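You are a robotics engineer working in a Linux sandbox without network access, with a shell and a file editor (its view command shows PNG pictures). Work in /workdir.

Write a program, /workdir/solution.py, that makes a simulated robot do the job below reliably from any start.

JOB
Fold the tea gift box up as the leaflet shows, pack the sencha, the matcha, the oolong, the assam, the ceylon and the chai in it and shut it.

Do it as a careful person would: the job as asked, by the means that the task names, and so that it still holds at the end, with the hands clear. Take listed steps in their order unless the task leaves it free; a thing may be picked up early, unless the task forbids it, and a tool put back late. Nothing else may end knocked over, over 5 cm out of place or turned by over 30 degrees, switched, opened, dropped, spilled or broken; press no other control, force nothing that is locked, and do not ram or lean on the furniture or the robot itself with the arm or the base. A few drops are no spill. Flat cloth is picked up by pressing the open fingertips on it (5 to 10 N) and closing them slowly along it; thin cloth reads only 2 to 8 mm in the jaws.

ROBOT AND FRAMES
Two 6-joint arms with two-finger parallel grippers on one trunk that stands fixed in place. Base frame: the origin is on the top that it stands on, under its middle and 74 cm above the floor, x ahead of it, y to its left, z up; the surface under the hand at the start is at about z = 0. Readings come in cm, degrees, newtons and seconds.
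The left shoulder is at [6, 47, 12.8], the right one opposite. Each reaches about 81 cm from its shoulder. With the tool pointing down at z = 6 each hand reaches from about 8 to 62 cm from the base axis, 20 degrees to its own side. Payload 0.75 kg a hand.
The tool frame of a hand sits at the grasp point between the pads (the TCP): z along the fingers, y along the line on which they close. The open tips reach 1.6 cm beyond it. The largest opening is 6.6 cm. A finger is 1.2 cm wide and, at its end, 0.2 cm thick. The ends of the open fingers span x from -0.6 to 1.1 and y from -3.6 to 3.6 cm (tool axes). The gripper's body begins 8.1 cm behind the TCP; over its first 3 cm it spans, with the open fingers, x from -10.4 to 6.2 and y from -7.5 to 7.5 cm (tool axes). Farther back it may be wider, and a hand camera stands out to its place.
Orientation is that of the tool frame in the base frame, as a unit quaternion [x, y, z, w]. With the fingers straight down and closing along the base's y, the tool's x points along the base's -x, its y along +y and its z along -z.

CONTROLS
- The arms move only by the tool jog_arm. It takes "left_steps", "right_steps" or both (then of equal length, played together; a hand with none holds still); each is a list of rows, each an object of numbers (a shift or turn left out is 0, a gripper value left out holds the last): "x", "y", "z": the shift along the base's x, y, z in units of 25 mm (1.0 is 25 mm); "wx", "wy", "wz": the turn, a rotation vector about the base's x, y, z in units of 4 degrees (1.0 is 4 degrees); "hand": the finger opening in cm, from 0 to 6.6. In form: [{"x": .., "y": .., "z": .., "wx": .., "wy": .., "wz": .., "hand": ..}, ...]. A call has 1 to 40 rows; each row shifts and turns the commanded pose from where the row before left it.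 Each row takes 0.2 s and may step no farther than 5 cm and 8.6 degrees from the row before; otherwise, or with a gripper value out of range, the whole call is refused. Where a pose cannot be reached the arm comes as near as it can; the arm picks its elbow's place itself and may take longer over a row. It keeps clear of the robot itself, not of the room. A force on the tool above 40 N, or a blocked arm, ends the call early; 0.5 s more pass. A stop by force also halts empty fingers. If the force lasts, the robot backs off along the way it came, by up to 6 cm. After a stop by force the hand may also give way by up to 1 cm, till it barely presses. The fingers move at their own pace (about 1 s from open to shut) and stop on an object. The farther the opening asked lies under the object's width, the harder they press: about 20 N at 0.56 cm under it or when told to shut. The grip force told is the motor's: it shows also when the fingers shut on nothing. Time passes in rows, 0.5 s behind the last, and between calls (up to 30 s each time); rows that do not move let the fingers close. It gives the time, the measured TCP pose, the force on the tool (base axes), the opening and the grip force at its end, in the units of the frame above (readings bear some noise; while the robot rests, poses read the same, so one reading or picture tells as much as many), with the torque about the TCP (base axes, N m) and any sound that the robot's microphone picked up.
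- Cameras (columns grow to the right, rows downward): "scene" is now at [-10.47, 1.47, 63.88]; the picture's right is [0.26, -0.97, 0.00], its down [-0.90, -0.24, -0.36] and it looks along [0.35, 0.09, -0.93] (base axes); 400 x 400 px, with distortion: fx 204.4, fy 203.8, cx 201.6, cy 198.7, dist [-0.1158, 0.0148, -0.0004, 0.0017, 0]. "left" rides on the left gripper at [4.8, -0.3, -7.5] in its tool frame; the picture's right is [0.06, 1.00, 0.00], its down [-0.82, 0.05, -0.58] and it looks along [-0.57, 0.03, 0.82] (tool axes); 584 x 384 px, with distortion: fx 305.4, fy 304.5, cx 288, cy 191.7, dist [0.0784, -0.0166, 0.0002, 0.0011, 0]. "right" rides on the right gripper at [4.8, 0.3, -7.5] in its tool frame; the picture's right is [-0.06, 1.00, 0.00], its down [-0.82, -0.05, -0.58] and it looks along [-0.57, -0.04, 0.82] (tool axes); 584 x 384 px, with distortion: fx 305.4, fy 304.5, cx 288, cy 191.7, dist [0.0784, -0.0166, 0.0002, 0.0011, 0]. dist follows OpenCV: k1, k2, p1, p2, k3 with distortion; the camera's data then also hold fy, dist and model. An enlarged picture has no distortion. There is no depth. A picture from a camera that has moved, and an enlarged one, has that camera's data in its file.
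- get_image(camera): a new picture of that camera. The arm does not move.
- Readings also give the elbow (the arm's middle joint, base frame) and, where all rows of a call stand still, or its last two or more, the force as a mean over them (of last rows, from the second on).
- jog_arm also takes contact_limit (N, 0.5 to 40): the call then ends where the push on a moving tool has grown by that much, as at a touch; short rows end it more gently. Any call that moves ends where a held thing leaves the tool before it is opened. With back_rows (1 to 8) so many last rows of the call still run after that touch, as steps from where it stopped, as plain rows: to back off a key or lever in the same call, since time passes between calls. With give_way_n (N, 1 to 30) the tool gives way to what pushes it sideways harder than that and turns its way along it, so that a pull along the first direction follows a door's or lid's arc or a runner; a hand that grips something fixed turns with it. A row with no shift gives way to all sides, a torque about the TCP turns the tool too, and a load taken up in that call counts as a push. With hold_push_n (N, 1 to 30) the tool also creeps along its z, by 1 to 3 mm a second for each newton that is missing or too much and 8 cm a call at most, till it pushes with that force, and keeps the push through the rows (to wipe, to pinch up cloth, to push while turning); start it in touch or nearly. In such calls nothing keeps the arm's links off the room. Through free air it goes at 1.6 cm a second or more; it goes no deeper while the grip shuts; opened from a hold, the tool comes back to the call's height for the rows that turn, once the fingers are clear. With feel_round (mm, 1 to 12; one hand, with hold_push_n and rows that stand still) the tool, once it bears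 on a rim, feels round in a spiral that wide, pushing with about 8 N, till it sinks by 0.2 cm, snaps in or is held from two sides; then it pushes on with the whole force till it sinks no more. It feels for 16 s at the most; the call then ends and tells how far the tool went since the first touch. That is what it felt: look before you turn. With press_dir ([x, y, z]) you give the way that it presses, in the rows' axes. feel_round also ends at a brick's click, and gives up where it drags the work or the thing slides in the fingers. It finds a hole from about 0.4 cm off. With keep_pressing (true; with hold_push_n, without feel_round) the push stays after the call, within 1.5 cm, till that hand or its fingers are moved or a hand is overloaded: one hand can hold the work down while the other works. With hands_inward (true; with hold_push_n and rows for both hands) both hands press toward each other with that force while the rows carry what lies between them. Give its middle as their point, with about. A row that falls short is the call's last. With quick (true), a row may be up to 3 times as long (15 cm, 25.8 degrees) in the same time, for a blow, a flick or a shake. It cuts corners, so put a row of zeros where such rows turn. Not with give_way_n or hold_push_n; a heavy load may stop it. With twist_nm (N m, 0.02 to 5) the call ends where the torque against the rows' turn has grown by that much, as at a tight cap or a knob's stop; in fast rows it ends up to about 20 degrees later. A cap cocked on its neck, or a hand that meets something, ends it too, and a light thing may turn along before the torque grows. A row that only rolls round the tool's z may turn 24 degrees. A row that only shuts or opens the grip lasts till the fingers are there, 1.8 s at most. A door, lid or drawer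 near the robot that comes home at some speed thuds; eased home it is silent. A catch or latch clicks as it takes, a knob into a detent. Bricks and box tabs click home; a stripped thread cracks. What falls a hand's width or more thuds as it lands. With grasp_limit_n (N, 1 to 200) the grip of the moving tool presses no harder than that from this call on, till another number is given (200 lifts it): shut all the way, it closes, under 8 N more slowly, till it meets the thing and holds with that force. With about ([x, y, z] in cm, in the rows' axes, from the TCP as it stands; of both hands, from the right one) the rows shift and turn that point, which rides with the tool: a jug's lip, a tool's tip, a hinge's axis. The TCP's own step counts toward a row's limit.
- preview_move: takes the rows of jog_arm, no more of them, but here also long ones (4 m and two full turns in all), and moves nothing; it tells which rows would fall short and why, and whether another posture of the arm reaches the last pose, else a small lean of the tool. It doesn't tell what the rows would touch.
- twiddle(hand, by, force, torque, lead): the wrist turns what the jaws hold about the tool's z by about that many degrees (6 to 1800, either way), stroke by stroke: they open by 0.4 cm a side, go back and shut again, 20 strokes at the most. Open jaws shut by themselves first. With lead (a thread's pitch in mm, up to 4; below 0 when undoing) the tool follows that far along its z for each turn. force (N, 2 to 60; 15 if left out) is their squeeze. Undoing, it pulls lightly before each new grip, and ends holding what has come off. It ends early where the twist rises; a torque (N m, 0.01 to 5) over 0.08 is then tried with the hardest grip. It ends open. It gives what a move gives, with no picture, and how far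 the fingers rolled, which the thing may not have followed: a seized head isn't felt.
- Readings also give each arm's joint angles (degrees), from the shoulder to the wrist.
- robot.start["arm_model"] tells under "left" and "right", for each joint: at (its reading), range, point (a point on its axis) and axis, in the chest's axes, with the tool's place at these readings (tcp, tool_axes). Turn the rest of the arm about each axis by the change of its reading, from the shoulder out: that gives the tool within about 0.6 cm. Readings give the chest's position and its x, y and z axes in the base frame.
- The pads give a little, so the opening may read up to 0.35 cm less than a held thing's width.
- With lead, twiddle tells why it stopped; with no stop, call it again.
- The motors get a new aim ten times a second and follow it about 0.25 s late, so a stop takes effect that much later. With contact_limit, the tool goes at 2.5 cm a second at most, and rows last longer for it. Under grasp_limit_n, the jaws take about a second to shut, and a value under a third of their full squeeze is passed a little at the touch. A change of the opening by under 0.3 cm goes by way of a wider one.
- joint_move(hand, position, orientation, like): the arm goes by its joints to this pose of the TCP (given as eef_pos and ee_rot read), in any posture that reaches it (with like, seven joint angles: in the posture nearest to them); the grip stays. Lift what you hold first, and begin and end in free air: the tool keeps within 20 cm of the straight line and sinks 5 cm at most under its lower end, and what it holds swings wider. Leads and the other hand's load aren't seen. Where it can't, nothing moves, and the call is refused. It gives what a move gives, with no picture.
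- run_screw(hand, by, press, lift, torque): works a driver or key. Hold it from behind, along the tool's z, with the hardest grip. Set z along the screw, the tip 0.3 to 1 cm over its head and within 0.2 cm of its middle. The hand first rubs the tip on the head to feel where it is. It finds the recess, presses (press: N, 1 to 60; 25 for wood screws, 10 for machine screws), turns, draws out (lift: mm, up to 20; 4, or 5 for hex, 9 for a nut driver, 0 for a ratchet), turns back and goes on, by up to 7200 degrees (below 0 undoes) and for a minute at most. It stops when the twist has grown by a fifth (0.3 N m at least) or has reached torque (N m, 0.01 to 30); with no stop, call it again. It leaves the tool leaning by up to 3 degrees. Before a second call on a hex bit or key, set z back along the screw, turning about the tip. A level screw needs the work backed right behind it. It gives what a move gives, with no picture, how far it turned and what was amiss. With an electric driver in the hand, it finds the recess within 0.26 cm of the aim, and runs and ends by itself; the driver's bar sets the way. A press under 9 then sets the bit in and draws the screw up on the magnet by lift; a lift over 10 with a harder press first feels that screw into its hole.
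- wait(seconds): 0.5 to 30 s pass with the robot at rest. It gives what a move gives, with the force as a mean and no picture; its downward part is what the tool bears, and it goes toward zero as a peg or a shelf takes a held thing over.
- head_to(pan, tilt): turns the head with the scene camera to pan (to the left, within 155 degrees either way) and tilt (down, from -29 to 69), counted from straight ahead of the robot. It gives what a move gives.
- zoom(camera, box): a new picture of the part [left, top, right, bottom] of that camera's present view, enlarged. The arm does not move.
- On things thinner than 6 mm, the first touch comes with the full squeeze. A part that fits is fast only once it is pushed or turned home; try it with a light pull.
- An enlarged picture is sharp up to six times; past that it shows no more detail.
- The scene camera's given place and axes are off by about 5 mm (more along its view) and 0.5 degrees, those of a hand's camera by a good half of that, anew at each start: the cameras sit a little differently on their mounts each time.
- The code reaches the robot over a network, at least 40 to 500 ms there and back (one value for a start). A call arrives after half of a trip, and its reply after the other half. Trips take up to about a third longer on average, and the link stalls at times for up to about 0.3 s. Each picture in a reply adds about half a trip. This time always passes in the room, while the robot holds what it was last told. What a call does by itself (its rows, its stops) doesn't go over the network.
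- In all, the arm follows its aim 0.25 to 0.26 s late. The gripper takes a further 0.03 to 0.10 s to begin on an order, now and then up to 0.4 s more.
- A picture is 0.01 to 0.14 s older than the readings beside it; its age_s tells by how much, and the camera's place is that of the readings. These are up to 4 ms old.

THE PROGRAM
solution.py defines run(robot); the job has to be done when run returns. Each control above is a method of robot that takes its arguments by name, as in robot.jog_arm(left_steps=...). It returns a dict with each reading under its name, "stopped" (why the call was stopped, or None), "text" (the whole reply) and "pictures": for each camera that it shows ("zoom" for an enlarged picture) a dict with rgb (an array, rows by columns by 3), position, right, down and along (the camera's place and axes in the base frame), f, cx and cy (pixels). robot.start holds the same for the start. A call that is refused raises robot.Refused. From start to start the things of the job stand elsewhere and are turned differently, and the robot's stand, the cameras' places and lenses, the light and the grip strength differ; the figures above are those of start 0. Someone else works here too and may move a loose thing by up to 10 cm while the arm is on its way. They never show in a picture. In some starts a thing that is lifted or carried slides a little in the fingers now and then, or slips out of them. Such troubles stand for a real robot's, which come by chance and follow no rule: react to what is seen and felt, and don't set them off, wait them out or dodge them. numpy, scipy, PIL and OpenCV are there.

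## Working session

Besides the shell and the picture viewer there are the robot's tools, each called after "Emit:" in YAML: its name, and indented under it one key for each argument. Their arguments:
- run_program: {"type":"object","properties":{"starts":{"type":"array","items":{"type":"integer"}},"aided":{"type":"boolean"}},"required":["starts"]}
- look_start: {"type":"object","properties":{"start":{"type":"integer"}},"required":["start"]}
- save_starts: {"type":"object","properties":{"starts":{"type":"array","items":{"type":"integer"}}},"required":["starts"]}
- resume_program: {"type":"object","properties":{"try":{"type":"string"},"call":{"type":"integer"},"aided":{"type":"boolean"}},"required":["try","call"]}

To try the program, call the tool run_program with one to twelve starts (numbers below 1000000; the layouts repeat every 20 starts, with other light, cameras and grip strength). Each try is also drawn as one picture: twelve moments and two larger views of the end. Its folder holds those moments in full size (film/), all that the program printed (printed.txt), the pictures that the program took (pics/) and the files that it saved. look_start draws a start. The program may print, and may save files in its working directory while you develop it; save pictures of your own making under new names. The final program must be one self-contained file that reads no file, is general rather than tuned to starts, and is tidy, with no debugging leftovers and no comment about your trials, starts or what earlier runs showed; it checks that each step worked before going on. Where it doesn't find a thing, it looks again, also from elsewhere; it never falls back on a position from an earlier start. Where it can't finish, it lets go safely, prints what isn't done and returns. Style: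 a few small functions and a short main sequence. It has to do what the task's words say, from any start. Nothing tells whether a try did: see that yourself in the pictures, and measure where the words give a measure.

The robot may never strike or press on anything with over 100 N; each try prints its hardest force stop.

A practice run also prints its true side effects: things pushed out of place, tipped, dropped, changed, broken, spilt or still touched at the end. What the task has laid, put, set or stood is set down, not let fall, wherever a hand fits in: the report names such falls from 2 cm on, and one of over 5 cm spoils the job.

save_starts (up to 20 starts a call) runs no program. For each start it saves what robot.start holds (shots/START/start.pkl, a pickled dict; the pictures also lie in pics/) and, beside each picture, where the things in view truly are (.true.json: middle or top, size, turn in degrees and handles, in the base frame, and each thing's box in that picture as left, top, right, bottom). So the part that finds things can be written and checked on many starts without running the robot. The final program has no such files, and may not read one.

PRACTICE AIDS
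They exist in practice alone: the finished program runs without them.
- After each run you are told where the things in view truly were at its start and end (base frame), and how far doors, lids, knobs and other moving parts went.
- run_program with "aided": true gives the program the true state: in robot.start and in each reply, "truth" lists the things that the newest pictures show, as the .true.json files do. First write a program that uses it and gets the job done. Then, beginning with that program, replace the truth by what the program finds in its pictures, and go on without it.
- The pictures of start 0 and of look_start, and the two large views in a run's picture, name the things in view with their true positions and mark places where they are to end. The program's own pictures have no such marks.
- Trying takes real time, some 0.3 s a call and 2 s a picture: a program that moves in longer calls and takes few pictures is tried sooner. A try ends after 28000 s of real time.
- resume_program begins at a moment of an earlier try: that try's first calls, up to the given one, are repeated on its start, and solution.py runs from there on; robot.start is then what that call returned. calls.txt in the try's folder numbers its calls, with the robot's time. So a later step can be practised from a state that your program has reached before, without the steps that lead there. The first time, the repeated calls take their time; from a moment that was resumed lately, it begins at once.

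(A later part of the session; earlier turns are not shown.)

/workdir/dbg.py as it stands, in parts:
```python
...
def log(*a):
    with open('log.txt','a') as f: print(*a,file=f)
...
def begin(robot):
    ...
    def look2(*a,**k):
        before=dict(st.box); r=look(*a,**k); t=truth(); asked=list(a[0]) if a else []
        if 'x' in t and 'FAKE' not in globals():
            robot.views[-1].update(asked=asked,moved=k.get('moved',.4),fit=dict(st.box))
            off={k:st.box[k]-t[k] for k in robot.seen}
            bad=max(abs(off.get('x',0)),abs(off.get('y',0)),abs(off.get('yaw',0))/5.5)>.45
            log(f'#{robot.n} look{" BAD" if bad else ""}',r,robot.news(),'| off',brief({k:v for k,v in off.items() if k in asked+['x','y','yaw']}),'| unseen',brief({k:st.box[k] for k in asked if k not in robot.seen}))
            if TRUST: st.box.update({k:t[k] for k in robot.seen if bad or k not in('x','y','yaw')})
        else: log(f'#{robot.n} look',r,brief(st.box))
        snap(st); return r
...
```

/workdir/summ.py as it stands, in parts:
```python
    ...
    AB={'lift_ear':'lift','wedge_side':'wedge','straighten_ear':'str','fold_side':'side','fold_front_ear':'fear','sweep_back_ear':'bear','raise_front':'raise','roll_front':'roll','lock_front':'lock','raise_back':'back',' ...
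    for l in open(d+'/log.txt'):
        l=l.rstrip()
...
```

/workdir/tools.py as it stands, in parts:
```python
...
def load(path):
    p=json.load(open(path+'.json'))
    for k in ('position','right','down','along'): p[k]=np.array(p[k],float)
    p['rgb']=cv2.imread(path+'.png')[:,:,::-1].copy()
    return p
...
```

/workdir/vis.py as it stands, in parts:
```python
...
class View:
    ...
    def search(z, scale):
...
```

```bash
cd /workdir && cat > sec.py <<'EOF'
"""sec.py RUN STARTS step [nth] : prints the log section(s) of a step"""
import sys,glob,re
run,starts,step=int(sys.argv[1]),sys.argv[2].split(','),sys.argv[3]; nth=sys.argv[4].split(',') if len(sys.argv)>4 else None
for s in starts:
  for d in sorted(glob.glob(f'/workdir/runs/{run:03d}_start{s}')):
    print('##',d.split('/')[-1]); on=False; k=0
    for l in open(d+'/log.txt'):
        if l.startswith('=='):
            on=bool(re.search(step,l)); k+=on; on=on and (nth is None or str(k) in nth)
        if on and ' cal ' not in l: print(re.sub(r'\s+\| off\s+\| unseen\s*$','',re.sub(r' \d+s ',' ',l.rstrip()).replace(' | unseen',' |u')).rstrip(' |u')[:190])
EOF
python3 sec.py 60 4,9,11,0 raise_front
```

```text
## 060_start4
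== raise_front left #77
#78  r -0.1,-8.5,2.7 e -0.1,0.2,0.2 F 1,2,4 w3.6 | l 4.4,19.6,11.8 e -0.2,-0.3,-0.2 F -4,-1,-3 w2.6 | y=15.8 back=-0
#79  r -0.0,-8.5,2.5 e -0.0,0.2,0.1 F 1,-6,3 w0.2 | y=16.1
#80  r 0.0,-8.2,5.6 e 0.0,0.0,-0.5 F -0,2,-4 w0.2 | l -16.8,2.2,2.6 e 0.1,-0.3,-0.1 F -0,-0,2 w3.2 | RS=69
#81  l -16.8,2.2,2.5 e 0.1,-0.3,-0.1 F -1,-2,2 w3.2
#82  l -16.8,2.3,2.4 e 0.1,-0.2,-0.3 F 1,1,2 w3.2
#83  l -14.2,2.3,1.5 e -0.2,-0.2,-0.1 F -2,-1,2 w3.2
#84  r 0.0,-8.4,2.5 e 0.0,0.3,0.1 F -1,1,3 w0.2 | RS=78 front=3
#85  r -0.2,-9.4,6.3 e -0.2,0.3,-0.5 F 0,2,-3 w2.6
#86  r 8.7,-3.7,0.3 e 0.2,0.3,0.0 F -1,-4,16 | lid=0
#87  l -5.6,3.7,6.6 e -0.3,-0.5,-0.1 F -5,5,-0 w3.2 | y=16.3 inner=4 rim=5 LFE=87 front=82
#88  l -6.5,3.8,4.7 e 0.3,-0.4,0.1 F 11,-8,-0 w0.5 | inner=1 rim=2 LFE=90 front=90 LS=75
  STOP stopped in row 9 (left hand): the force on the tool passed its limit at 45 N (the readings are from after the stop); the commanded pose is now the mea
#89  l -7.7,3.6,4.6 e 0.0,0.0,0.0 F 1,-4,2 w0.6 | x=14.2 y=16.6 rim=7
!! raise_front left: a move was stopped
## 060_start9
== raise_front left #72
#73  r -0.1,-9.5,2.0 e -0.1,-0.8,-0.4 F 0,-5,1 w3.6 | l 5.3,20.8,12.3 e 0.1,0.0,0.3 F -4,-0,-2 w2.6 | y=14.5
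#74  r 0.1,-9.1,2.1 e 0.1,-0.4,-0.3 F -0,-5,2 w0.2 | x=13.7 y=14.0 yaw=-13
#75  r 0.1,-8.7,5.4 e 0.1,-0.5,-0.6 F -0,1,-4 w0.2 | l -17.1,2.4,2.7 e -0.2,-0.1,0.0 F -1,-0,3 w3.2 | y=14.2 RS=69
#76  l -17.1,2.4,2.6 e -0.2,-0.1,-0.0 F -0,-0,2 w3.2
#77  l -14.2,2.5,1.3 e -0.1,-0.0,-0.2 F -2,-1,3 w3.2
#78  r 0.2,-9.1,2.4 e 0.2,-0.3,-0.0 F -1,2,3 w0.2 | RS=76 front=3
#79  r 0.2,-10.2,6.3 e 0.2,-0.4,-0.5 F 0,1,-4 w2.6
#80  r 8.9,-4.3,0.3 e 0.4,-0.3,-0.0 F -0,1,15 | back=1
#81  r 8.9,-4.3,0.3 e 0.4,-0.3,-0.0 F 1,5,20
#82  l -5.7,4.0,6.8 e -0.3,-0.2,0.1 F -3,5,1 w3.2 | x=13.9 yaw=-14 inner=4 rim=6 LFE=88 front=82
#83  l -6.3,4.1,4.8 e 0.5,-0.1,0.2 F 7,-5,2 w0.5 | LFE=90 inner=1 rim=2 front=90
  STOP stopped in row 11 (left hand): the force on the tool passed its limit at 40 N (the readings are from after the stop); the commanded pose is now the me
#84  l -7.8,3.6,3.9 e 0.0,0.0,0.0 F 1,-5,2 w0.7 | x=12.6 yaw=-12 rim=4 inner=5
!! raise_front left: a move was stopped
## 060_start11
== raise_front left #72
#73  r 0.4,-8.8,2.5 e 0.4,-0.0,0.1 F 2,-8,1 w3.6 | l 2.0,19.8,12.3 e 0.0,0.0,0.3 F -3,1,-2 w2.6 | y=15.2 yaw=-18
#74  r 0.5,-8.6,2.5 e 0.5,0.1,0.1 F 1,-8,1 w0.2 | yaw=-17
#75  r 0.4,-8.3,5.7 e 0.4,0.1,-0.3 F -1,0,-4 w0.2 | l -17.1,2.5,2.8 e -0.3,0.0,0.1 F -1,-2,2 w3.2 | x=16.3 y=15.5 RS=67
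#76  l -17.1,2.5,2.7 e -0.2,0.0,0.1 F -0,-0,2 w3.2
#77  l -17.1,2.6,2.6 e -0.2,0.1,-0.1 F 1,2,1 w3.2
#78  l -14.1,2.6,1.6 e -0.1,0.1,0.1 F -2,-1,3 w3.2
#79  r 0.6,-8.7,2.5 e 0.6,0.0,0.1 F 0,-0,6 w0.2 | x=16.5 y=15.2 RS=76 rim=2 front=4
#80  r 0.4,-10.2,6.2 e 0.4,-0.3,-0.6 F -0,1,-4 w2.6 | back=1
#81  r 9.1,-4.1,0.4 e 0.6,-0.1,0.1 F -0,5,18 | front=2
#82  l -5.6,4.0,6.9 e -0.2,-0.2,0.2 F -3,6,-1 w3.2 | yaw=-18 inner=5 rim=6 LFE=88 front=82
#83  l -6.3,4.1,4.8 e 0.5,-0.1,0.2 F 7,-8,0 w0.5 | inner=1 LFE=90 rim=2 front=90
#84  l -9.0,4.3,11.0 e 0.1,0.1,0.3 F -0,-0,-4 w2.6 | x=14.8 y=15.7 yaw=-16 LFE=81
#85  l 2.1,20.0,12.3 e 0.1,0.2,0.3 F -4,-0,-2 w2.6
#86 look (281, 385)  | off y=-0.2 |u front=48 rim=44
## 060_start0
== raise_front left #72
#73  r 0.4,-8.7,2.7 e 0.4,0.1,0.3 F 0,-5,1 w3.6 | l 4.9,20.8,12.1 e 0.1,0.1,0.1 F -2,-0,-2 w2.6 | y=14.9
#74  r 0.5,-8.6,2.5 e 0.5,0.2,0.1 F 1,-7,0 w0.2 | y=15.2
#75  r 0.3,-8.7,5.5 e 0.3,-0.3,-0.5 F 0,2,-4 w0.2 | l -17.1,2.4,2.7 e -0.2,-0.1,0.0 F -1,-2,3 w3.2 | x=14.4 y=15.0 yaw=-14 RS=68
#76  l -14.2,2.4,1.5 e -0.1,-0.1,-0.1 F -1,0,2 w3.2
#77  r 0.4,-8.9,2.5 e 0.4,-0.1,0.1 F 0,1,6 w0.2 | yaw=-15 RS=76 front=3 back=-0
#78  r 0.2,-10.5,6.0 e 0.2,-0.5,-0.7 F -1,3,-3 w2.6 | x=14.6
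#79  r 8.8,-4.2,0.4 e 0.3,-0.2,0.1 F 0,-2,17 | lid=0
#80  l -5.5,3.9,6.7 e -0.2,-0.3,-0.1 F -4,4,2 w3.2 | inner=4 rim=5 LFE=88 front=83
#81  l -6.3,4.1,4.7 e 0.5,-0.1,0.1 F 9,-9,0 w0.5 | LFE=90 inner=1 rim=2 front=90
#82  l -9.1,4.3,10.8 e 0.1,0.1,0.1 F 0,-1,-3 w2.6 | x=12.6 y=15.3 yaw=-13 LFE=81
#83  l 4.9,20.6,11.9 e 0.1,-0.1,-0.1 F -3,1,-3 w2.6 | LBE=-26
#84 look (263, 393)  | off x=0.2 |u front=50 rim=42
```

```bash
cd /workdir && python3 sec.py 60 0,13,17,11,2 'roll_front|lock_front' 1 | grep -v "^   \[" ; python3 sec.py 60 11,2 'lock_front' 1
```

```text
## 060_start0
== roll_front left #84
#85  r 3.6,-9.1,2.1 e 0.1,-0.4,-0.3 F -0,-4,2 w3.6 | l 7.3,20.8,11.9 e 0.0,-0.1,-0.1 F 3,-0,1 w2.6 | x=12.9 y=14.8 front=50
#86  r 3.6,-8.9,2.1 e 0.1,-0.2,-0.3 F 0,-4,1 w0.2
#87  r 3.8,-8.2,2.5 e 0.3,-0.1,0.0 F -0,-9,0 w0.2 | RS=89 RFE=86
#88 look (253, 357)  | off rim=44
#90  l -5.3,4.4,1.9 e 0.1,-0.1,0.3 F 3,-2,5 w2.5 | x=13.1 LFE=91 inner=54 rim=98 front=90 LS=90
#91  l -5.9,4.3,2.1 e 0.4,-0.1,0.1 F -0,4,1 w2.0 | x=12.7 LFE=90 inner=62
#92  l -5.6,4.4,1.7 e -0.2,-0.0,0.1 F 2,-5,2 w2.5 | x=12.9 yaw=-12 inner=57
#93  l -6.1,4.4,1.9 e 0.2,-0.0,0.1 F -1,4,2 w2.1 | x=12.6 inner=62 rim=96
  STOP stopped in row 5 (left hand): the held thing left the tool; the commanded pose is now the measured one
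#95  l -5.4,4.3,1.7 e -0.0,-0.2,0.1 F 3,-3,1 w2.5 | x=13.0 inner=57
#96  l -6.0,4.1,1.8 e 0.3,-0.3,-0.0 F 1,5,2 w2.1 | x=12.7 y=14.6 yaw=-11 inner=62
#97  l -5.5,4.1,1.7 e -0.1,-0.4,0.1 F 2,-4,2 w2.2 | x=13.1 RS=91
!! roll_front left: the inner wall doesn't come down
## 060_start13
== roll_front left #84
#85  r 3.7,-9.0,2.4 e 0.2,-0.2,-0.0 F 1,1,2 w3.6 | l 7.1,20.2,12.2 e 0.1,-0.1,0.2 F 4,0,2 w2.6 | x=13.8 y=15.5 front=49
#86  r 3.6,-8.9,2.3 e 0.1,-0.2,-0.2 F -0,-2,4 w0.2
#87  r 3.7,-8.4,2.5 e 0.2,-0.3,0.0 F -0,-8,0 w0.2 | y=15.3 RS=90 RFE=87
#88 look (302, 369)  | off x=0.1 yaw=-1 front=-8 rim=15
#90  l -5.4,4.4,1.9 e -0.0,-0.1,0.3 F 3,-4,4 w2.5 | x=14.1 yaw=-12 LFE=90 rim=98 inner=52 front=89 LS=91
#91  l -6.1,4.3,2.2 e 0.1,-0.1,0.2 F -1,4,1 w2.0 | x=13.7 yaw=-11 inner=62 back=2
#92  l -5.8,4.4,1.7 e -0.4,-0.0,0.1 F 2,-6,1 w2.3 | x=13.9 inner=59 back=-0
#93  l -6.2,4.4,2.0 e 0.1,0.0,0.1 F -2,5,2 w2.1 | x=13.6 inner=64 rim=95
#94  l -5.8,4.5,1.7 e -0.4,0.1,0.1 F 2,-5,1 w2.5 | x=13.8 inner=58
#95  l -6.3,4.4,1.9 e -0.0,0.0,0.1 F 0,4,1 w2.1 | x=13.6 yaw=-10 inner=64
#96  l -5.8,4.4,1.7 e -0.4,-0.0,0.2 F 3,-5,1 w2.4 | x=13.9 yaw=-11 inner=59
!! roll_front left: the inner wall doesn't come down
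## 060_start17
== roll_front left #90
#91  r 3.7,-8.8,2.4 e 0.2,0.0,0.0 F 1,-7,2 w3.6 | l 4.5,20.2,12.2 e 0.0,0.2,0.2 F -2,1,-2 w2.6 | y=15.7 front=44
#92  r 3.6,-8.7,2.5 e 0.1,0.1,0.1 F 0,-5,2 w0.2 | y=16.1
#93  r 3.6,-8.2,2.6 e 0.1,-0.0,0.1 F -0,-9,1 w0.2 | y=15.9 RS=89 RFE=86
#94 look (248, 320)  | off x=-0.1 y=-0.2 front=-1 rim=-5
  STOP stopped in row 11 (left hand): the held thing left the tool; the commanded pose is now the measured one
#97  l -5.4,4.1,1.5 e 0.0,-0.3,-0.1 F -0,-2,5 w2.8 | x=13.9 LFE=90 inner=54 front=88 rim=96 LS=90 RFE=90
#98  l -5.6,4.1,1.7 e 0.6,-0.3,0.1 F -2,4,1 w2.2 | inner=64
  STOP stopped in row 6 (left hand): the held thing left the tool; the commanded pose is now the measured one
#100  l -5.2,4.0,1.7 e 0.2,-0.4,0.2 F 3,-6,2 w2.4 | x=14.2 inner=56
#101  l -5.6,4.1,2.0 e 0.7,-0.3,0.2 F -1,3,1 w2.0 | x=14.0 inner=64
  STOP stopped in row 5 (left hand): the held thing left the tool; the commanded pose is now the measured one
#103  l -5.0,4.2,1.8 e 0.4,-0.2,0.2 F 2,-3,2 w2.5 | x=14.4 inner=58 rim=94
#104  l -5.5,4.1,2.0 e 0.8,-0.3,0.1 F -2,5,2 w2.0 | x=14.1 yaw=-17 inner=65
#105  l -4.9,4.1,1.8 e 0.5,-0.3,0.2 F 4,-4,2 w2.5 | x=14.5 y=15.7 yaw=-18 inner=58
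!! roll_front left: the inner wall doesn't come down
## 060_start11
== roll_front left #86
#87  r 3.8,-8.7,2.5 e 0.3,-0.0,0.1 F 1,-5,2 w3.6 | l 4.3,20.1,12.3 e 0.3,0.1,0.3 F 5,-1,1 w2.6 | x=15.0 y=15.2 front=49
#88  r 3.8,-8.7,2.4 e 0.3,0.0,-0.1 F -0,-5,1 w0.2
#89  r 3.8,-8.3,2.4 e 0.3,-0.2,-0.1 F -0,-10,-1 w0.2 | RS=90 RFE=86 front=47
#90 look (255, 358)  | off y=-0.2 rim=44
#92  l -5.3,4.4,2.1 e 0.1,-0.0,0.5 F 3,-3,4 w2.8 | x=15.3 yaw=-17 LFE=90 rim=97 inner=52 front=88 LS=90 RFE=90
#93  l -6.0,4.4,2.6 e 0.3,-0.0,0.3 F 0,2,0 w1.9 | x=14.8 yaw=-16 inner=63
  STOP stopped in row 5 (left hand): the held thing left the tool; the commanded pose is now the measured one
#95  l -5.3,4.2,1.4 e 0.1,-0.2,-0.2 F 1,-0,6 w2.5 | x=15.2 inner=59
#96  l -6.2,4.0,1.5 e 0.1,-0.4,-0.1 F -5,7,4 w0.9 | y=15.0 inner=110 front=90 rim=70 LS=88
#97  r 5.9,-7.3,5.9 e 0.7,0.4,-0.8 F -0,1,-3 w2.6
## 060_start2
== roll_front left #118
#119  r 3.3,-8.8,2.6 e -0.2,0.1,0.2 F -0,-7,2 w3.6 | l 6.7,20.1,12.3 e 0.1,-0.1,0.3 F -4,1,-1 w2.5 | y=15.0 front=49
#120  r 3.3,-8.7,2.5 e -0.2,0.1,0.1 F -1,-8,1 w0.2 | x=13.0 y=15.5
#121  r 3.4,-8.2,2.7 e -0.1,-0.0,0.2 F -1,-9,-0 w0.2 | x=13.2 y=15.2 RS=90 RFE=87
#122 look (249, 368)  | off front=-9 rim=16
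#124  l -5.2,4.5,2.0 e 0.2,0.1,0.4 F 4,-4,5 w2.5 | x=13.5 yaw=-16 LFE=90 rim=98 inner=52 front=88 LS=92 RFE=90
#125  l -6.0,4.5,2.5 e 0.3,0.1,0.3 F 1,1,3 w1.9 | x=12.9 rim=92 inner=68 LS=89
#126  l -5.4,4.8,1.7 e -0.0,0.4,0.1 F 1,-3,0 w2.5 | x=13.3 yaw=-15 inner=63 rim=90
#127  l -6.4,4.7,2.0 e -0.1,0.3,0.2 F -3,4,2 w0.9 | x=13.1 inner=108 rim=72 front=90
#128  r 4.9,-7.8,6.2 e 0.3,-0.0,-0.6 F 0,1,-4 w2.6 | y=15.0
## 060_start11
== lock_front left #97
#98  r -4.1,-3.8,5.2 e 2.0,0.7,-1.0 F 2,10,-4 | x=14.8 y=14.6 yaw=-18
#99  r -4.3,-3.9,5.3 e 1.8,0.6,-0.9 F 3,10,-2 | yaw=-19
#100  r -4.4,-4.0,5.4 e 1.7,0.5,-0.8 F 1,10,-3 | x=14.6
#101  r -5.9,-5.3,2.7 e 0.2,-0.8,-2.0 F 2,-3,9 | yaw=-20
#102  l -6.2,3.9,1.5 e 0.1,-0.5,-0.1 F -2,3,1 w0.9 | y=14.4 inner=106 rim=74
#103  r -6.2,-4.6,6.1 e -0.1,-0.1,-0.6 F 1,-2,-5
#104  r -6.4,-4.5,6.0 e -0.3,-0.0,-0.2 F -1,4,2
#105  r -6.4,-4.5,6.0 e -0.3,-0.0,-0.2 F -1,4,1 | yaw=-19
#106  r -6.3,-4.5,5.9 e -0.2,-0.0,-0.3 F 1,1,-0 | y=14.2
#107  r -6.4,-4.8,4.9 e -0.3,-0.3,0.2 F 1,-1,27 | y=14.4 yaw=-20
   ['heard: click, click']
#108  l -6.2,3.9,1.4 e 0.1,-0.5,-0.1 F 1,-0,0 w0.9 | inner=92 rim=89
#109  r -6.2,-4.5,6.7 e -0.1,-0.0,-0.0 F -0,-0,-4 | yaw=-19
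#110  l -5.9,5.7,5.7 e 0.1,-0.2,-0.0 F -1,-1,-4 w2.6 | r 20.2,-35.5,13.0 e 0.4,-0.3,1.0 F 3,5,-0 | rim=87
#111  l 3.8,20.4,11.8 e 0.1,-0.1,-0.2 F -4,0,-3 w2.6
#112 look (244, 320)  | off rim=3 front=5
## 060_start2
== lock_front left #128
#129  r -6.3,-4.7,5.5 e -0.2,-0.2,-0.7 F -2,10,-2
#130  r -6.3,-4.8,5.5 e -0.2,-0.3,-0.7 F -1,3,-3
#131  r -6.1,-4.7,5.7 e -0.0,-0.2,-0.5 F 0,-0,-5
#132  r -6.2,-4.6,5.0 e -0.1,-0.1,0.3 F -0,-3,17 | yaw=-16
   ['heard: click, click']
#133  l -6.3,4.6,2.1 e -0.1,0.2,0.2 F -0,0,-1 w0.9 | yaw=-15 rim=86 inner=95
#134  r -6.0,-4.2,7.0 e 0.1,0.3,0.3 F -0,-0,-4
#135  l -5.8,6.2,6.5 e 0.2,0.3,0.4 F -1,0,-4 w2.6 | r 21.7,-35.3,13.0 e 0.3,0.2,1.0 F 3,5,0
#136  l 6.0,20.7,12.3 e -0.0,0.2,0.3 F -5,-1,-2 w2.6
#137 look (254, 314)  | off rim=6 inner=-5 |u front=93
```

```bash
cd /workdir && python3 sec.py 60 11,2 'shut_lid' 1,2 | grep -v "^   \["
```

```text
## 060_start11
== shut_lid right #245
#246  l -5.8,3.8,6.2 e 0.2,0.3,-0.1 F 0,1,1 | r 17.0,-10.2,1.6 e -0.8,-0.2,0.5 F -1,0,5
#247  l -5.8,3.8,6.1 e 0.2,0.3,-0.2 F 2,4,0
#248  l -5.9,3.6,6.2 e 0.1,0.1,-0.2 F 3,4,0
#249  l -6.3,3.5,5.0 e -0.3,-0.0,-0.2 F 1,0,6
#250  r 2.5,-6.2,9.4 e 0.6,-0.2,0.5 F -0,-6,-0 | yaw=-2 lid=45
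#251  l -6.6,1.7,10.3 e -0.0,-0.3,0.5 F 2,5,0 | x=12.9 y=9.2 yaw=-4
#252  r 1.6,-6.1,8.7 e 0.3,-0.1,0.6 F -0,-5,2 | RW=86 lid=51
#253  l -4.6,1.8,8.5 e -0.4,-0.2,0.1 F -3,-4,1 | flap=113
#254  l -5.3,1.7,5.5 e -0.3,-0.3,0.1 F -1,-1,3 | r 0.7,-6.1,6.9 e 0.2,-0.1,0.6 F 1,1,5 | yaw=-5 lid=70
#255  r 0.6,-6.1,6.4 e 0.2,-0.1,0.6 F 1,2,5 | x=13.1 lid=75
#256  l -7.9,2.3,8.5 e -0.2,-0.1,0.1 F 0,0,-5 | flap=98
#257  r 0.4,-6.6,4.6 e 0.1,-0.6,-0.2 F 0,1,5 | y=8.9 yaw=-6 RW=88 lid=90 flap=90
#258  r 0.6,-6.2,9.1 e 0.3,-0.2,0.2 F 1,0,-4 | yaw=-7 flap=87 lid=64
#259  l 9.6,24.7,12.2 e -0.2,-0.5,0.2 F -4,1,-1 | r 12.5,-33.1,12.7 e 0.1,-0.5,0.7 F 4,3,-1 | LBE=89 RW=84 lid=49
#260 look BAD (59, 131)  | off x=1.0 yaw=2 flap=5 lid=35 |u back=82
== shut_lid right #260
#261  l -6.0,3.5,6.2 e 0.0,0.0,-0.1 F 1,2,2 | r 5.3,-10.2,11.5 e 0.2,-0.2,0.6 F -1,-6,-1
#262  l -6.2,3.5,4.9 e -0.2,0.0,-0.2 F -0,-3,8
#263  r 1.7,-6.3,9.1 e -0.3,-0.3,0.2 F -1,-8,-1 | x=13.8 y=9.6 yaw=0 RW=102
#264  l -6.6,1.8,10.1 e -0.1,-0.2,0.3 F 2,5,-1 | x=13.6 y=9.9 RW=97 lid=57
#265  r 1.0,-6.3,8.4 e -0.3,-0.3,0.2 F -2,-7,-2 | RW=86
#266  l -4.3,1.9,8.4 e -0.2,-0.1,-0.0 F -1,-1,2 | RW=84
#267  l -5.1,1.9,5.5 e -0.1,-0.1,0.1 F -0,0,4 | r 0.5,-6.2,6.4 e 0.0,-0.2,0.1 F 0,2,2
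#268  r 0.4,-6.2,6.0 e -0.0,-0.2,0.2 F 1,2,2
#269  l -7.8,2.4,8.4 e -0.2,-0.0,0.1 F -0,-1,-4
#270  r 0.3,-6.7,4.3 e 0.0,-0.7,-0.6 F 0,-1,5 | y=9.7
#271  r 0.5,-6.1,9.0 e 0.2,-0.1,0.1 F -1,1,-5
#272  l 7.7,25.6,12.2 e -0.3,-0.4,0.2 F -4,0,-2 | r 15.2,-32.0,12.6 e 0.1,-0.5,0.6 F 3,4,-1 | lid=50 back=51
#273 look (68, 86)  | off lid=39 flap=3 back=48
## 060_start2
== shut_lid right #271
#272  l -6.0,3.4,6.5 e -0.0,-0.1,0.2 F 0,1,2 | r 17.6,-10.4,1.6 e -0.2,-0.4,0.5 F 1,2,3
#273  l -6.2,3.5,6.4 e -0.2,0.0,0.0 F 1,3,1
#274  l -6.1,3.5,6.3 e -0.1,0.0,0.0 F -0,4,-0
#275  l -6.2,3.6,4.9 e -0.2,0.1,-0.3 F -0,-2,6
#276  r 2.8,-6.2,9.6 e 0.8,-0.2,0.7 F 2,-8,5 | y=8.5 yaw=-4 lid=43
#277  l -6.5,1.8,10.2 e 0.1,-0.2,0.3 F 1,5,0 | x=12.8 y=8.7 yaw=-6 RBE=90
#278  r 2.6,-6.0,9.2 e 1.2,0.0,1.0 F 3,-6,8
#279  l -4.3,1.9,8.3 e -0.1,-0.1,-0.1 F -3,-2,1 | flap=90 LW=78
#280  l -5.0,1.9,5.4 e 0.1,-0.1,-0.0 F -0,-1,3 | r 2.9,-5.5,8.4 e 2.4,0.5,2.2 F 8,-1,23 | x=12.5 y=8.9 yaw=-7 flap=89 RBE=93
#281  r 2.9,-5.4,8.4 e 2.5,0.6,2.6 F 8,-3,24 | RBE=95
#282  l -7.6,2.5,8.4 e 0.0,0.0,0.0 F 0,-0,-4 | yaw=-6 RBE=98
#283  r 5.2,-6.2,5.7 e 4.9,-0.2,0.8 F 13,0,15 | x=12.2 RBE=113 rim=82
#284  r 0.5,-6.1,9.0 e 0.2,-0.1,0.1 F -0,3,-2 | x=11.3 y=10.3 yaw=1 lid=30
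#285  l 9.4,25.6,12.7 e 0.6,-0.4,0.7 F -3,1,-2 | r 14.0,-32.0,12.3 e -0.4,-0.2,0.3 F 3,4,0 | y=10.5 LW=73 LBE=94 lid=22 back=47
#286 look BAD (63, 118)  | off x=2.3 yaw=-2 lid=71 back=48
== shut_lid right #286
#287  l -5.9,3.7,6.2 e 0.1,0.2,-0.2 F 2,4,1 | r 15.0,-9.9,7.9 e -0.1,0.1,0.1 F 0,0,2
#288  l -5.9,3.7,6.2 e 0.1,0.2,-0.2 F 2,4,1
#289  l -6.0,3.6,6.2 e -0.0,0.1,-0.2 F 2,2,0
#290  l -6.2,3.7,4.9 e -0.2,0.2,-0.2 F -1,-0,3
#291  r 2.8,-6.3,9.7 e 0.8,-0.3,0.8 F 1,-7,6 | lid=43
#292  l -6.5,1.7,10.2 e 0.0,-0.3,0.4 F 3,5,0 | RBE=91
#293  r 2.8,-6.2,9.5 e 1.4,-0.2,1.3 F 3,-8,10
#294  l -4.3,1.8,8.6 e -0.1,-0.2,0.2 F -4,-4,-1
#295  l -5.0,1.9,5.5 e -0.0,-0.1,0.1 F -1,-1,2 | r 4.4,-6.0,7.6 e 3.9,0.0,1.3 F 13,2,14 | x=10.8 y=10.7 yaw=3 RBE=96
#296  r 4.6,-6.0,7.4 e 4.2,-0.0,1.6 F 14,3,15 | RBE=103
#297  l -7.9,2.4,8.5 e -0.2,-0.1,0.2 F 0,-0,-4 | RBE=110
#298  r 5.7,-6.5,6.2 e 5.4,-0.5,1.3 F 16,5,18 | RBE=115
#299  r 3.2,-6.4,9.3 e 2.9,-0.4,0.4 F 8,1,-1 | x=11.0
#300  l 14.3,22.5,12.4 e 0.7,-0.1,0.4 F -4,2,-3 | r 12.0,-35.8,12.4 e -0.7,-0.4,0.4 F 3,4,0 | x=13.7 y=7.7 yaw=-19 RBE=90
#301 look BAD (17, 107)  | off x=-2.9 y=2.6 yaw=21 |u lid=91 back=95
DONE
```

```bash
cd /workdir && python3 sec.py 60 11 'shut_lid' 3; grep -v "^   \[" runs/059_start15/log.txt | tail -22 | cut -c1-170; python3 - <<'EOF'
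import pickle
for r,ns in (('059_start15',(233,236,238)),('060_start11',(143,144,151,152,159,160,245,260,273,288)),('060_start2',(170,177,186,271))):
    V=pickle.load(open(f'/workdir/runs/{r}/views.pkl','rb'))
    for v in V:
        if v['kind']=='scene' and (v['n'] in ns or v is V[-1]): print(r,v['n'],' '.join(f"{''.join(w[0] for w in k.split()) if ' ' in k else k}={v['true'][k]:.1f}{'' if k in v['seen'] else '?'}" for k in v['true'] if k not in('x','y','yaw')))
EOF
```

```text
## 060_start11
== shut_lid right #273
#274  l -6.0,3.6,6.2 e -0.0,0.1,-0.1 F 1,3,1 | r 10.6,-10.1,10.6 e -0.1,-0.1,0.4 F -3,-5,1
#275  l -6.0,3.6,6.2 e -0.0,0.1,-0.1 F 1,3,1
#276  l -6.0,3.6,6.2 e -0.0,0.1,-0.1 F 2,5,0
#277  l -6.2,3.4,5.1 e -0.2,-0.1,-0.0 F -0,-1,9
#278  r 2.0,-6.2,9.0 e 0.1,-0.2,0.1 F -2,-6,1 | x=13.2 y=9.2 yaw=-4 RW=86 lid=61 RBE=92
#279  l -6.6,1.7,10.2 e -0.0,-0.3,0.3 F 2,5,0
#280  r 1.2,-6.1,8.3 e -0.2,-0.1,0.1 F -2,-6,-0 | lid=65
#281  l -4.5,1.8,8.4 e -0.3,-0.2,-0.0 F -4,-5,0 | flap=105
#282  l -5.3,1.8,5.4 e -0.3,-0.2,0.0 F -1,-1,2 | r 0.4,-6.0,6.5 e -0.1,-0.0,0.2 F 1,1,6 | x=13.5 yaw=-5 flap=102 lid=79
#283  r 0.4,-6.1,6.1 e 0.0,-0.1,0.3 F 1,2,6 | yaw=-6 flap=99 lid=82
#284  l -7.7,2.4,8.4 e -0.1,-0.1,0.1 F -0,-0,-5 | x=13.7 lid=84 flap=92 RBE=89
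#285  r 0.1,-6.5,4.5 e -0.2,-0.5,-0.4 F 0,3,6 | y=8.9 RBE=91 lid=94
#286  r 0.3,-6.1,8.8 e 0.0,-0.1,-0.1 F -0,0,-4 | lid=85
#287  l 10.4,23.7,12.1 e -0.2,-0.5,0.1 F -4,1,-2 | r 10.5,-34.2,12.3 e -0.1,-0.4,0.3 F 2,3,-1 | LW=88 back=86
#288 look (43, 101)  | off x=0.3 y=-0.1 lid=5 back=5 |u flap=90
DONE
#216 486s  r 1.9,-18.0,9.7 e -0.1,0.0,-0.3 F 3,7,-0 w4.4 | x=12.2 y=8.6 yaw=-1 RS=89 LS=89 RBE=88 LBE=86 LFE=90 RW=83 LW=84 rim=84
#217 look (154, 305)  | off yaw=-1 RBE=4 LBE=7 | unseen back=16 flap=85
#218 490s  l -5.6,3.8,6.0 e 0.4,0.3,-0.3 F -0,0,2 | r 17.6,-10.4,1.1 e -0.2,-0.4,-0.4 F 1,1,2 | inner=95 front=89 flap=83
#219 491s  l -5.7,3.7,6.0 e 0.3,0.2,-0.4 F -0,0,1 | 
#220 492s  l -5.8,3.5,6.0 e 0.2,-0.0,-0.3 F -1,-4,1 | 
#221 494s  l -6.1,3.7,4.9 e -0.1,0.2,-0.3 F -0,-2,6 | 
#222 500s  r 2.2,-6.0,8.8 e 0.3,0.0,-0.1 F 0,-5,0 | RW=86 lid=50
#223 502s  l -6.5,1.9,10.2 e 0.0,-0.1,0.3 F 1,5,-0 | yaw=-2 RBE=90
#224 503s  r 1.7,-6.0,8.1 e 0.3,-0.0,-0.1 F -0,-5,1 | lid=57
#225 look (44, 120)  | off y=0.1 flap=-9 RW=-3 lid=13 RBE=-2 | unseen 
#226 506s  l -4.5,1.9,8.3 e -0.3,-0.1,-0.1 F -4,-3,1 | flap=114
#227 look (37, 99)  | off x=0.3 flap=-29 lid=-16 | unseen 
#228 510s  l -5.3,2.1,5.4 e -0.2,0.1,-0.0 F -1,0,2 | r 0.9,-6.0,6.3 e 0.4,0.0,-0.0 F 2,0,5 | x=12.5 yaw=-5 flap=100 RW=87 lid=76
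#229 look (30, 91)  | off x=-0.5 y=-0.3 flap=5 lid=-6 | unseen 
#230 512s  r 0.7,-6.0,5.7 e 0.3,0.0,-0.1 F 2,3,4 | yaw=-6 flap=96 lid=81
#231 513s  l -8.1,2.0,8.2 e 0.1,0.1,-0.2 F -1,-0,-4 | 
#232 517s  r 0.5,-6.2,4.5 e 0.2,-0.2,-0.4 F 2,2,10 | lid=92 RFE=90
#233 look (48, 115)  | off lid=-2 | unseen back=87
#234 520s  r 0.2,-6.0,8.5 e -0.1,-0.1,-0.4 F 1,1,-4 | x=12.7 y=8.4 flap=88
#235 524s  l 1.6,17.9,9.9 e -0.4,-0.1,-0.1 F -3,3,-2 | r 2.1,-18.0,10.0 e 0.1,-0.0,0.0 F 0,7,-1 | LW=88 LBE=90
#236 look (60, 94)  | off LW=-4 LBE=-4 | unseen back=91 lid=91
#238 look (58, 93)  | off  | unseen back=90 lid=92
059_start15 233 front=89.4 rim=84.1 inner=95.0 back=16.2? lid=92.5 flap=96.2? ls=88.8? lfe=89.6? lbe=85.8? lw=84.1? rs=89.5 rfe=89.6 rbe=90.0 rw=87.6
059_start15 236 front=89.4? rim=84.0? inner=95.0? back=16.2? lid=92.3? flap=87.8? ls=89.5 lfe=89.6 lbe=89.9 lw=87.6 rs=89.5 rfe=89.6 rbe=89.8 rw=87.6
059_start15 238 front=89.4? rim=84.0? inner=95.0? back=16.2? lid=92.3? flap=87.8? ls=89.5 lfe=89.6 lbe=89.9 lw=87.6 rs=89.5 rfe=89.6 rbe=89.8 rw=87.6
060_start11 144 front=89.4? rim=85.6? inner=93.4? back=14.1 lid=-0.0 flap=87.1? ls=89.0 lfe=89.6 lbe=93.8 lw=0.7 rs=89.0? rfe=89.6? rbe=91.8? rw=1.5
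060_start11 152 front=89.4? rim=85.6? inner=93.4? back=15.1 lid=-0.0 flap=86.7 ls=89.0 lfe=89.6? lbe=93.7 lw=1.5 rs=89.0? rfe=89.6? rbe=91.7? rw=83.8
060_start11 160 front=89.4? rim=85.6? inner=93.4? back=16.3 lid=0.0 flap=86.7 ls=89.0 lfe=89.6? lbe=93.7 lw=84.7 rs=88.9? rfe=89.6? rbe=91.7? rw=83.2
060_start11 245 front=89.4? rim=85.6? inner=93.5? back=16.4 lid=-0.3 flap=86.7? ls=88.9 lfe=89.6 lbe=84.0 lw=84.6 rs=88.9? rfe=89.6? rbe=89.5? rw=83.2
060_start11 260 front=89.4? rim=85.6? inner=93.5? back=16.4? lid=49.4 flap=87.0 ls=89.2 lfe=89.6 lbe=88.7 lw=84.8 rs=89.2? rfe=89.6? rbe=90.0? rw=84.0
060_start11 273 front=89.4? rim=85.6? inner=93.5? back=50.9 lid=50.2 flap=87.0 ls=89.2 lfe=89.6? lbe=88.7 lw=84.7 rs=89.1? rfe=89.6? rbe=88.7? rw=83.9
060_start11 288 front=89.4? rim=85.6? inner=93.5? back=86.4 lid=85.1 flap=91.3? ls=89.5 lfe=89.6 lbe=89.3 lw=87.5 rs=89.5? rfe=89.6? rbe=90.8? rw=87.5
060_start2 170 front=89.4? rim=82.5? inner=96.6? back=15.8 lid=-0.0 flap=88.8? ls=88.9 lfe=89.6 lbe=93.3 lw=0.5 rs=88.7? rfe=89.6? rbe=89.0? rw=1.5
060_start2 177 front=89.4? rim=82.5? inner=96.6? back=16.5 lid=-0.0 flap=88.5? ls=88.9 lfe=89.6 lbe=93.2 lw=1.4 rs=88.7? rfe=89.6? rbe=88.9? rw=85.5
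060_start2 186 front=89.4? rim=82.5? inner=96.6? back=17.1 lid=-0.0 flap=88.5? ls=88.9 lfe=89.6 lbe=93.2 lw=82.3 rs=88.8? rfe=89.6? rbe=88.9? rw=85.4
060_start2 271 front=89.4? rim=82.4? inner=96.6? back=17.4 lid=-0.3 flap=88.5? ls=88.8 lfe=89.6 lbe=86.7 lw=82.2 rs=88.7? rfe=89.6? rbe=86.4? rw=85.4
060_start2 301 front=90.6? rim=81.5? inner=97.5? back=47.3? lid=42.2? flap=88.8 ls=88.7 lfe=89.7 lbe=93.8 lw=72.7 rs=88.8? rfe=89.6? rbe=89.5 rw=85.5
```

View /workdir/runs/060_start11/film.png

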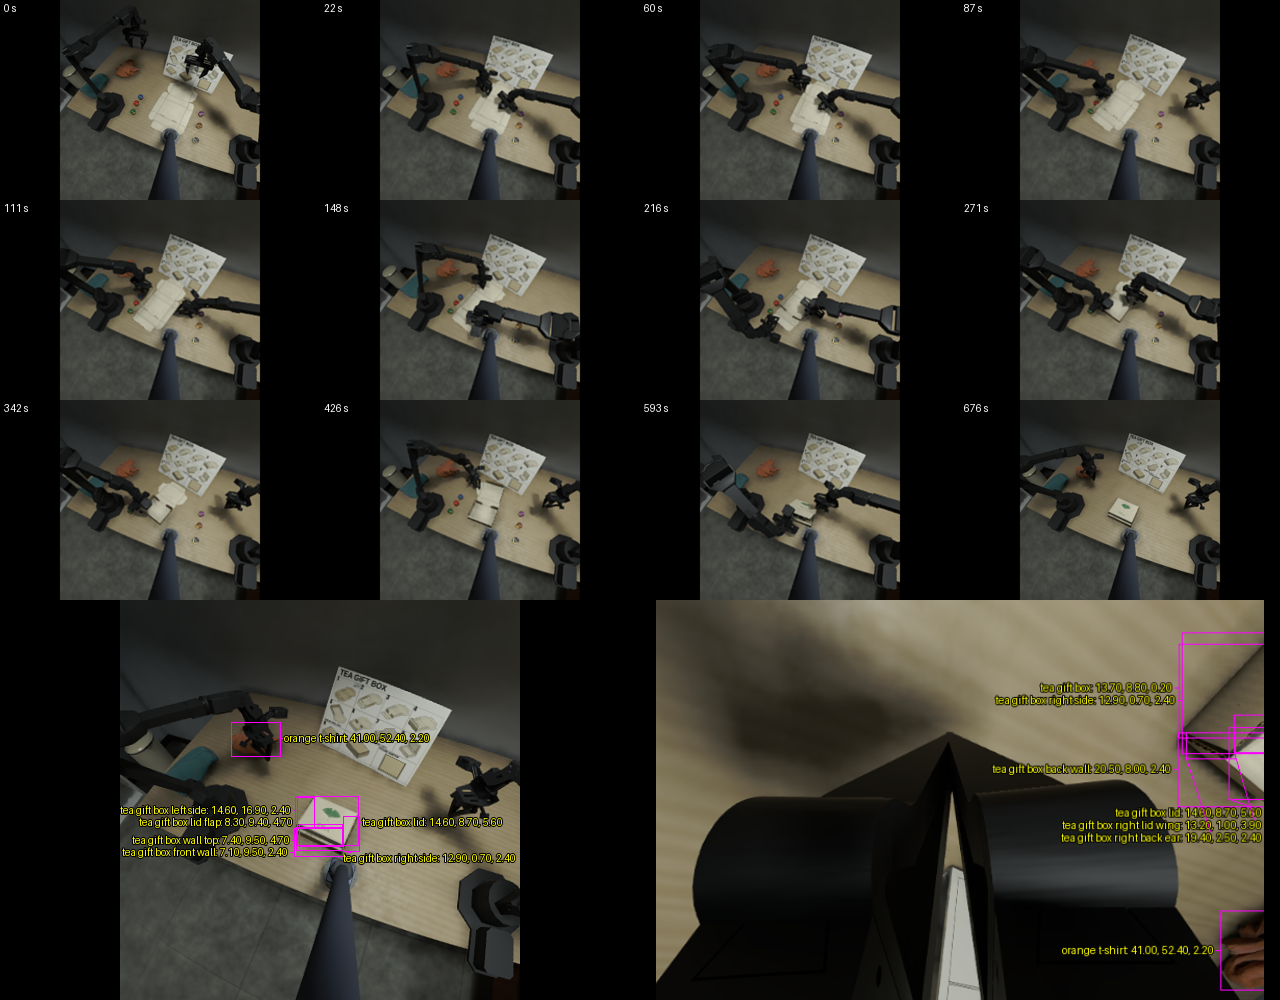

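```bash
cd /workdir && sed -n '/^#14[0-9]/,/^#161/p' runs/056_start15/log.txt | cut -c1-140 | head -24; python3 sec.py 60 11 'fold_wing' ; python3 sec.py 60 2 'lift_ear|wedge|straighten|fold_side l|back_off' 1,2,3,4,5,6,7,8; python3 sec.py 60 4,19,9 'fold_side l'
```

```text
#140 341s  r 0.9,-2.5,0.4 e -0.1,0.1,0.1 F 1,4,17 | 
#141 345s  l 21.0,3.9,11.2 e -0.1,-0.1,-0.8 F 10,-5,-2 w3.6 | 
#142 346s  l 21.0,3.9,11.3 e -0.1,-0.1,-0.7 F 1,-2,-1 w0.2 | 
#143 350s  l 23.4,3.9,2.2 e 0.3,-0.1,0.2 F 7,-5,-2 w0.2 | flap=97 back=3
#144 353s  r 12.8,-6.3,0.7 e 0.2,-0.1,0.4 F -1,-3,21 | y=9.8 yaw=-4 lid=4 back=10
#145 359s  l 21.8,3.8,6.1 e 0.1,-0.2,0.3 F -7,5,-1 w3.2 | y=9.6 yaw=-3 flap=83 lid=0
#146 362s  l 2.1,17.8,10.6 e 0.1,-0.2,0.6 F 4,-3,1 w3.2 | r 2.1,-17.7,10.2 e 0.1,0.3,0.2 F 2,7,-1 | x=12.1 y=9.2
#147 look (214, 306)  | off  | unseen back=13 flap=84
#148 366s  r 16.2,-11.8,1.8 e 0.0,0.0,0.2 F 0,2,2 w3.2 | back=13
#149 367s  r 16.2,-9.5,1.6 e 0.0,-0.0,-0.0 F -3,-5,2 w3.2 | 
#150 371s  l 15.0,2.7,0.6 e -0.0,-0.3,0.3 F 1,-2,17 | RW=14 LW=2
#151 378s  r 17.1,-6.3,5.1 e -0.2,-0.4,-1.1 F 2,5,-2 w3.2 | x=12.4 yaw=-2 RW=86
#152 381s  l 1.8,17.8,10.2 e -0.2,-0.2,0.2 F 3,-3,0 | r 2.2,-17.8,10.2 e 0.2,0.2,0.2 F 3,7,-1 w3.2 | x=12.0
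#153 look (194, 307)  | off RW=7 | unseen back=15
#154 385s  l 16.3,11.6,2.1 e 0.1,-0.3,0.5 F 1,0,2 w3.2 | back=15
#155 386s  l 16.2,11.6,1.8 e -0.0,-0.3,0.2 F -1,0,2 w3.2 | 
#156 387s  l 16.2,11.7,1.7 e 0.0,-0.2,0.0 F -1,-0,3 w3.2 | 
#157 388s  l 16.5,9.4,1.8 e 0.3,-0.1,0.1 F -4,2,2 w3.2 | 
#158 392s  r 15.2,-3.0,0.6 e 0.2,-0.0,0.3 F 3,2,17 | x=12.2 LW=14 RW=83
#159 399s  l 17.5,6.3,5.9 e 0.2,0.3,-0.2 F 2,-1,-4 w3.2 | LW=84
#160 402s  l 1.6,18.2,10.4 e -0.4,0.2,0.4 F 3,-3,-1 w3.2 | r 2.2,-18.0,10.1 e 0.2,-0.0,0.1 F 3,6,1 | x=12.0
#161 look (166, 267)  | off RW=2 | unseen back=15
## 060_start11
== fold_wing right #144
#145  r 15.9,-11.7,1.8 e -0.3,0.1,0.1 F 0,1,5 w3.2
#146  r 15.9,-11.7,1.6 e -0.3,0.2,-0.0 F -1,1,4 w3.2
#147  r 15.8,-11.7,1.6 e -0.4,0.1,-0.1 F -1,1,5 w3.2
#148  r 16.7,-9.6,1.5 e 0.5,-0.2,-0.1 F -4,-5,1 w3.2 | yaw=-3
#149  l 14.8,3.0,0.4 e -0.2,-0.0,0.1 F -0,2,25 | RW=12 LW=2
#150  r 17.9,-6.1,5.1 e 0.7,-0.2,-0.8 F 5,9,-2 w3.2 | x=13.3 y=8.7 yaw=-1 RW=84
#151  l 9.3,25.6,12.0 e -0.3,0.3,0.0 F 5,-2,0 | r 13.6,-32.8,12.5 e 0.5,-0.2,0.5 F 4,4,-0 w3.2 | x=13.0
#152 look (186, 288)  | off x=0.1
== fold_wing left #152
#153  l 16.0,11.8,1.4 e -0.2,-0.0,-0.2 F 1,-0,3 w3.2
#154  l 16.0,11.8,1.4 e -0.2,-0.0,-0.2 F -0,1,2 w3.2
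#155  l 16.0,11.7,1.4 e -0.2,-0.1,-0.2 F -0,-1,1 w3.2
#156  l 16.5,9.4,1.9 e 0.3,-0.0,0.3 F -4,2,2 w3.2 | y=8.9 yaw=-2
#157  r 15.5,-2.8,0.6 e 0.5,0.2,0.3 F 1,3,18 | x=13.3 yaw=-1 LW=15
#158  l 17.5,6.3,5.7 e 0.3,0.4,-0.1 F 0,-1,-5 w3.2 | yaw=-2 LW=85
#159  l 10.6,25.5,12.2 e -0.3,0.4,0.2 F 4,-3,-1 w3.2 | r 11.9,-33.2,12.5 e 0.5,-0.2,0.5 F 4,4,-1 | x=12.9 y=8.7 back=16
#160 look (164, 289)  | off x=0.2 y=-0.1 yaw=1 back=-2
#161  l 10.3,25.8,12.2 e -0.2,0.5,0.2 F -3,0,-2 w3.2 | r 12.5,-32.8,12.5 e 0.6,-0.2,0.5 F 2,3,1
#162 look (171, 288)  | off x=0.2 y=-0.1 back=-2
#163 survey  se(-6.6,21.8) ma(-8.9,-24.1) oo(0.2,20.7) as(0.7,-24.1) ce(6.0,20.2) ch(9.1,-23.8)
## 060_start2
== wedge_side left #11
== lift_ear left #11
#12  r 3.5,-2.8,0.2 e -0.0,-0.2,-0.1 F 2,6,18 | l 9.0,9.8,1.7 e -0.2,0.3,-0.4 F 1,1,2
#13  r 3.5,-2.8,0.2 e -0.0,-0.2,-0.1 F 3,8,26
#15  l 8.9,9.1,1.2 e -0.0,0.0,0.1 F -1,14,10
#16  l 4.3,7.0,3.9 e -3.5,-1.8,-0.4 F 3,-4,-1 | x=16.4 y=5.0 yaw=0 LBE=8
#17  l 11.0,13.1,2.6 e 0.0,0.1,-0.0 F -5,2,1 w3.2
#18 look (362, 389)  | off
== lift_ear left #18
#19  l 9.1,9.4,2.0 e -0.2,-0.1,-0.1 F -0,-1,2
#21  l 8.9,8.9,1.2 e -0.1,-0.1,0.0 F -3,14,7
#22  l 4.8,6.7,3.9 e -3.0,-1.8,-0.4 F 5,-6,-3 | LBE=96
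#23  l 11.0,13.0,2.6 e 0.0,-0.0,-0.1 F -5,1,1 w3.2 | LBE=44
#24 look (356, 392)  | off LBE=-27
#25  l 11.1,13.1,2.4 e 0.1,0.1,-0.2 F 4,-2,-1 w3.2
#27  l 5.8,10.8,1.3 e 0.8,0.1,0.0 F 9,-1,-2 w3.2 | LBE=128
#28  l 2.3,9.7,8.6 e -0.1,-0.0,0.1 F -1,-0,-4 w3.2 | x=16.1 yaw=1 LBE=77 LS=6
#29 look (296, 339)  | off LBE=-32 LS=15
== wedge_side left #29
#30  l 11.0,13.0,2.5 e -0.0,-0.0,-0.2 F 1,-1,3 w3.2
#32  l 5.7,10.7,1.3 e 0.7,0.0,0.0 F 7,-2,-0 w3.2 | LBE=134
#33  l 2.5,9.6,8.6 e 0.1,-0.2,0.2 F 0,-1,-4 w3.2 | x=15.5 y=4.6 yaw=5 LBE=79 LS=44
#34 look (295, 343)  | off
== straighten_ear left #34
#34
#35  l 6.8,7.6,4.1 e -0.1,-0.3,0.2 F -1,5,0 w3.6
#36  l 7.0,7.6,4.1 e 0.1,-0.4,0.1 F -1,2,1 w0.2
#37  l 9.3,10.4,7.0 e 0.1,-0.1,0.2 F 0,-0,-5 w2.6 | x=15.2 yaw=8 LBE=21 LS=46
#38 look (287, 348)  | off
== straighten_ear left #38
#38
#39  l 9.2,9.1,2.9 e 0.2,-0.1,0.1 F -2,4,0 w3.6
#40  l 9.2,9.0,2.8 e 0.1,-0.1,0.1 F -2,2,2 w0.2
#41  l 9.1,10.6,6.9 e -0.1,0.1,0.1 F -0,-0,-4 w2.6 | LBE=12
#42 look (287, 352)  | off
== straighten_ear left #42
#42
#43  l 9.3,9.3,2.5 e 0.1,-0.2,0.1 F -2,4,1 w3.6
#44  l 9.3,9.3,2.4 e 0.2,-0.2,0.0 F -1,3,1 w0.2
#45  l 9.3,10.9,6.8 e 0.1,0.4,-0.0 F -0,-0,-4 w2.6 | LBE=9
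#46 look (292, 357)  | off
== fold_side left #46
#46
#47 look (293, 356)  | off
#48  l 0.5,12.2,3.2 e 0.1,0.1,-0.1 F 2,-0,2 w3.2
#49  l 0.3,9.8,3.3 e -0.1,-0.0,0.0 F -2,4,1 w3.2
  STOP stopped in row 14 (right hand): the force on the tool passed its limit at 40 N (the readings are from after the stop); the commanded pose is now the m
#50  l 0.1,5.3,3.1 e 0.0,0.0,0.0 F 1,-4,1 w3.2 | y=4.4 LS=122 LBE=0
!! fold_side left: a move was stopped
## 060_start4
== fold_side left #27
#27
#28 look (340, 398)  | off
#29  l 0.4,12.4,3.2 e -0.0,0.2,0.1 F 2,1,3 w3.2
#30  l 0.3,12.4,3.1 e -0.1,0.2,-0.0 F 0,1,2 w3.2
#31  l 0.3,12.4,3.0 e -0.1,0.1,-0.0 F -1,2,2 w3.2
#32  l 0.6,9.8,3.1 e 0.2,-0.2,0.0 F -3,4,2 w3.2
  STOP stopped in row 16 (left hand): the force on the tool passed its limit at 40 N (the readings are from after the stop); the commanded pose is now the me
#33  l 0.4,4.2,2.6 e 0.0,0.0,0.0 F -0,3,6 w3.3 | LS=147 LBE=-32 LFE=-31
!! fold_side left: a move was stopped
## 060_start19
== fold_side left #27
#27
#28 look (340, 379)  | off yaw=1
#29  l 0.4,12.5,3.2 e -0.0,0.3,-0.0 F -0,0,-0 w3.2
#30  l 0.3,12.5,3.0 e -0.1,0.4,-0.2 F -3,3,1 w3.2
#31  l 0.3,12.2,3.1 e -0.1,0.1,-0.1 F -3,2,0 w3.2
#32  l 0.5,9.5,3.4 e 0.1,-0.4,0.2 F -2,5,1 w3.2 | LS=50
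  STOP stopped in row 16 (left hand): the force on the tool passed its limit at 40 N (the readings are from after the stop); the commanded pose is now the me
#33  l 0.2,4.1,2.8 e 0.0,0.0,0.0 F 0,3,6 w3.4 | LS=147 LBE=-33 LFE=-32
!! fold_side left: a move was stopped
## 060_start9
== fold_side left #27
#27
#28 look (337, 382)  | off
#29  l 0.4,12.2,3.2 e -0.0,0.1,0.0 F 1,-1,2 w3.2
#30  l 0.6,9.8,3.2 e 0.2,-0.1,0.0 F -2,5,1 w3.2
#31  l 1.4,5.9,6.5 e -0.1,0.2,-0.1 F -0,-0,-5 w3.2 | LS=81 LBE=-31 LFE=-31
#32  l 12.0,25.7,12.2 e 0.2,0.3,0.2 F 1,-1,-4 w3.2
#33 look (311, 355)  | off LBE=6 |u LFE=-30
```

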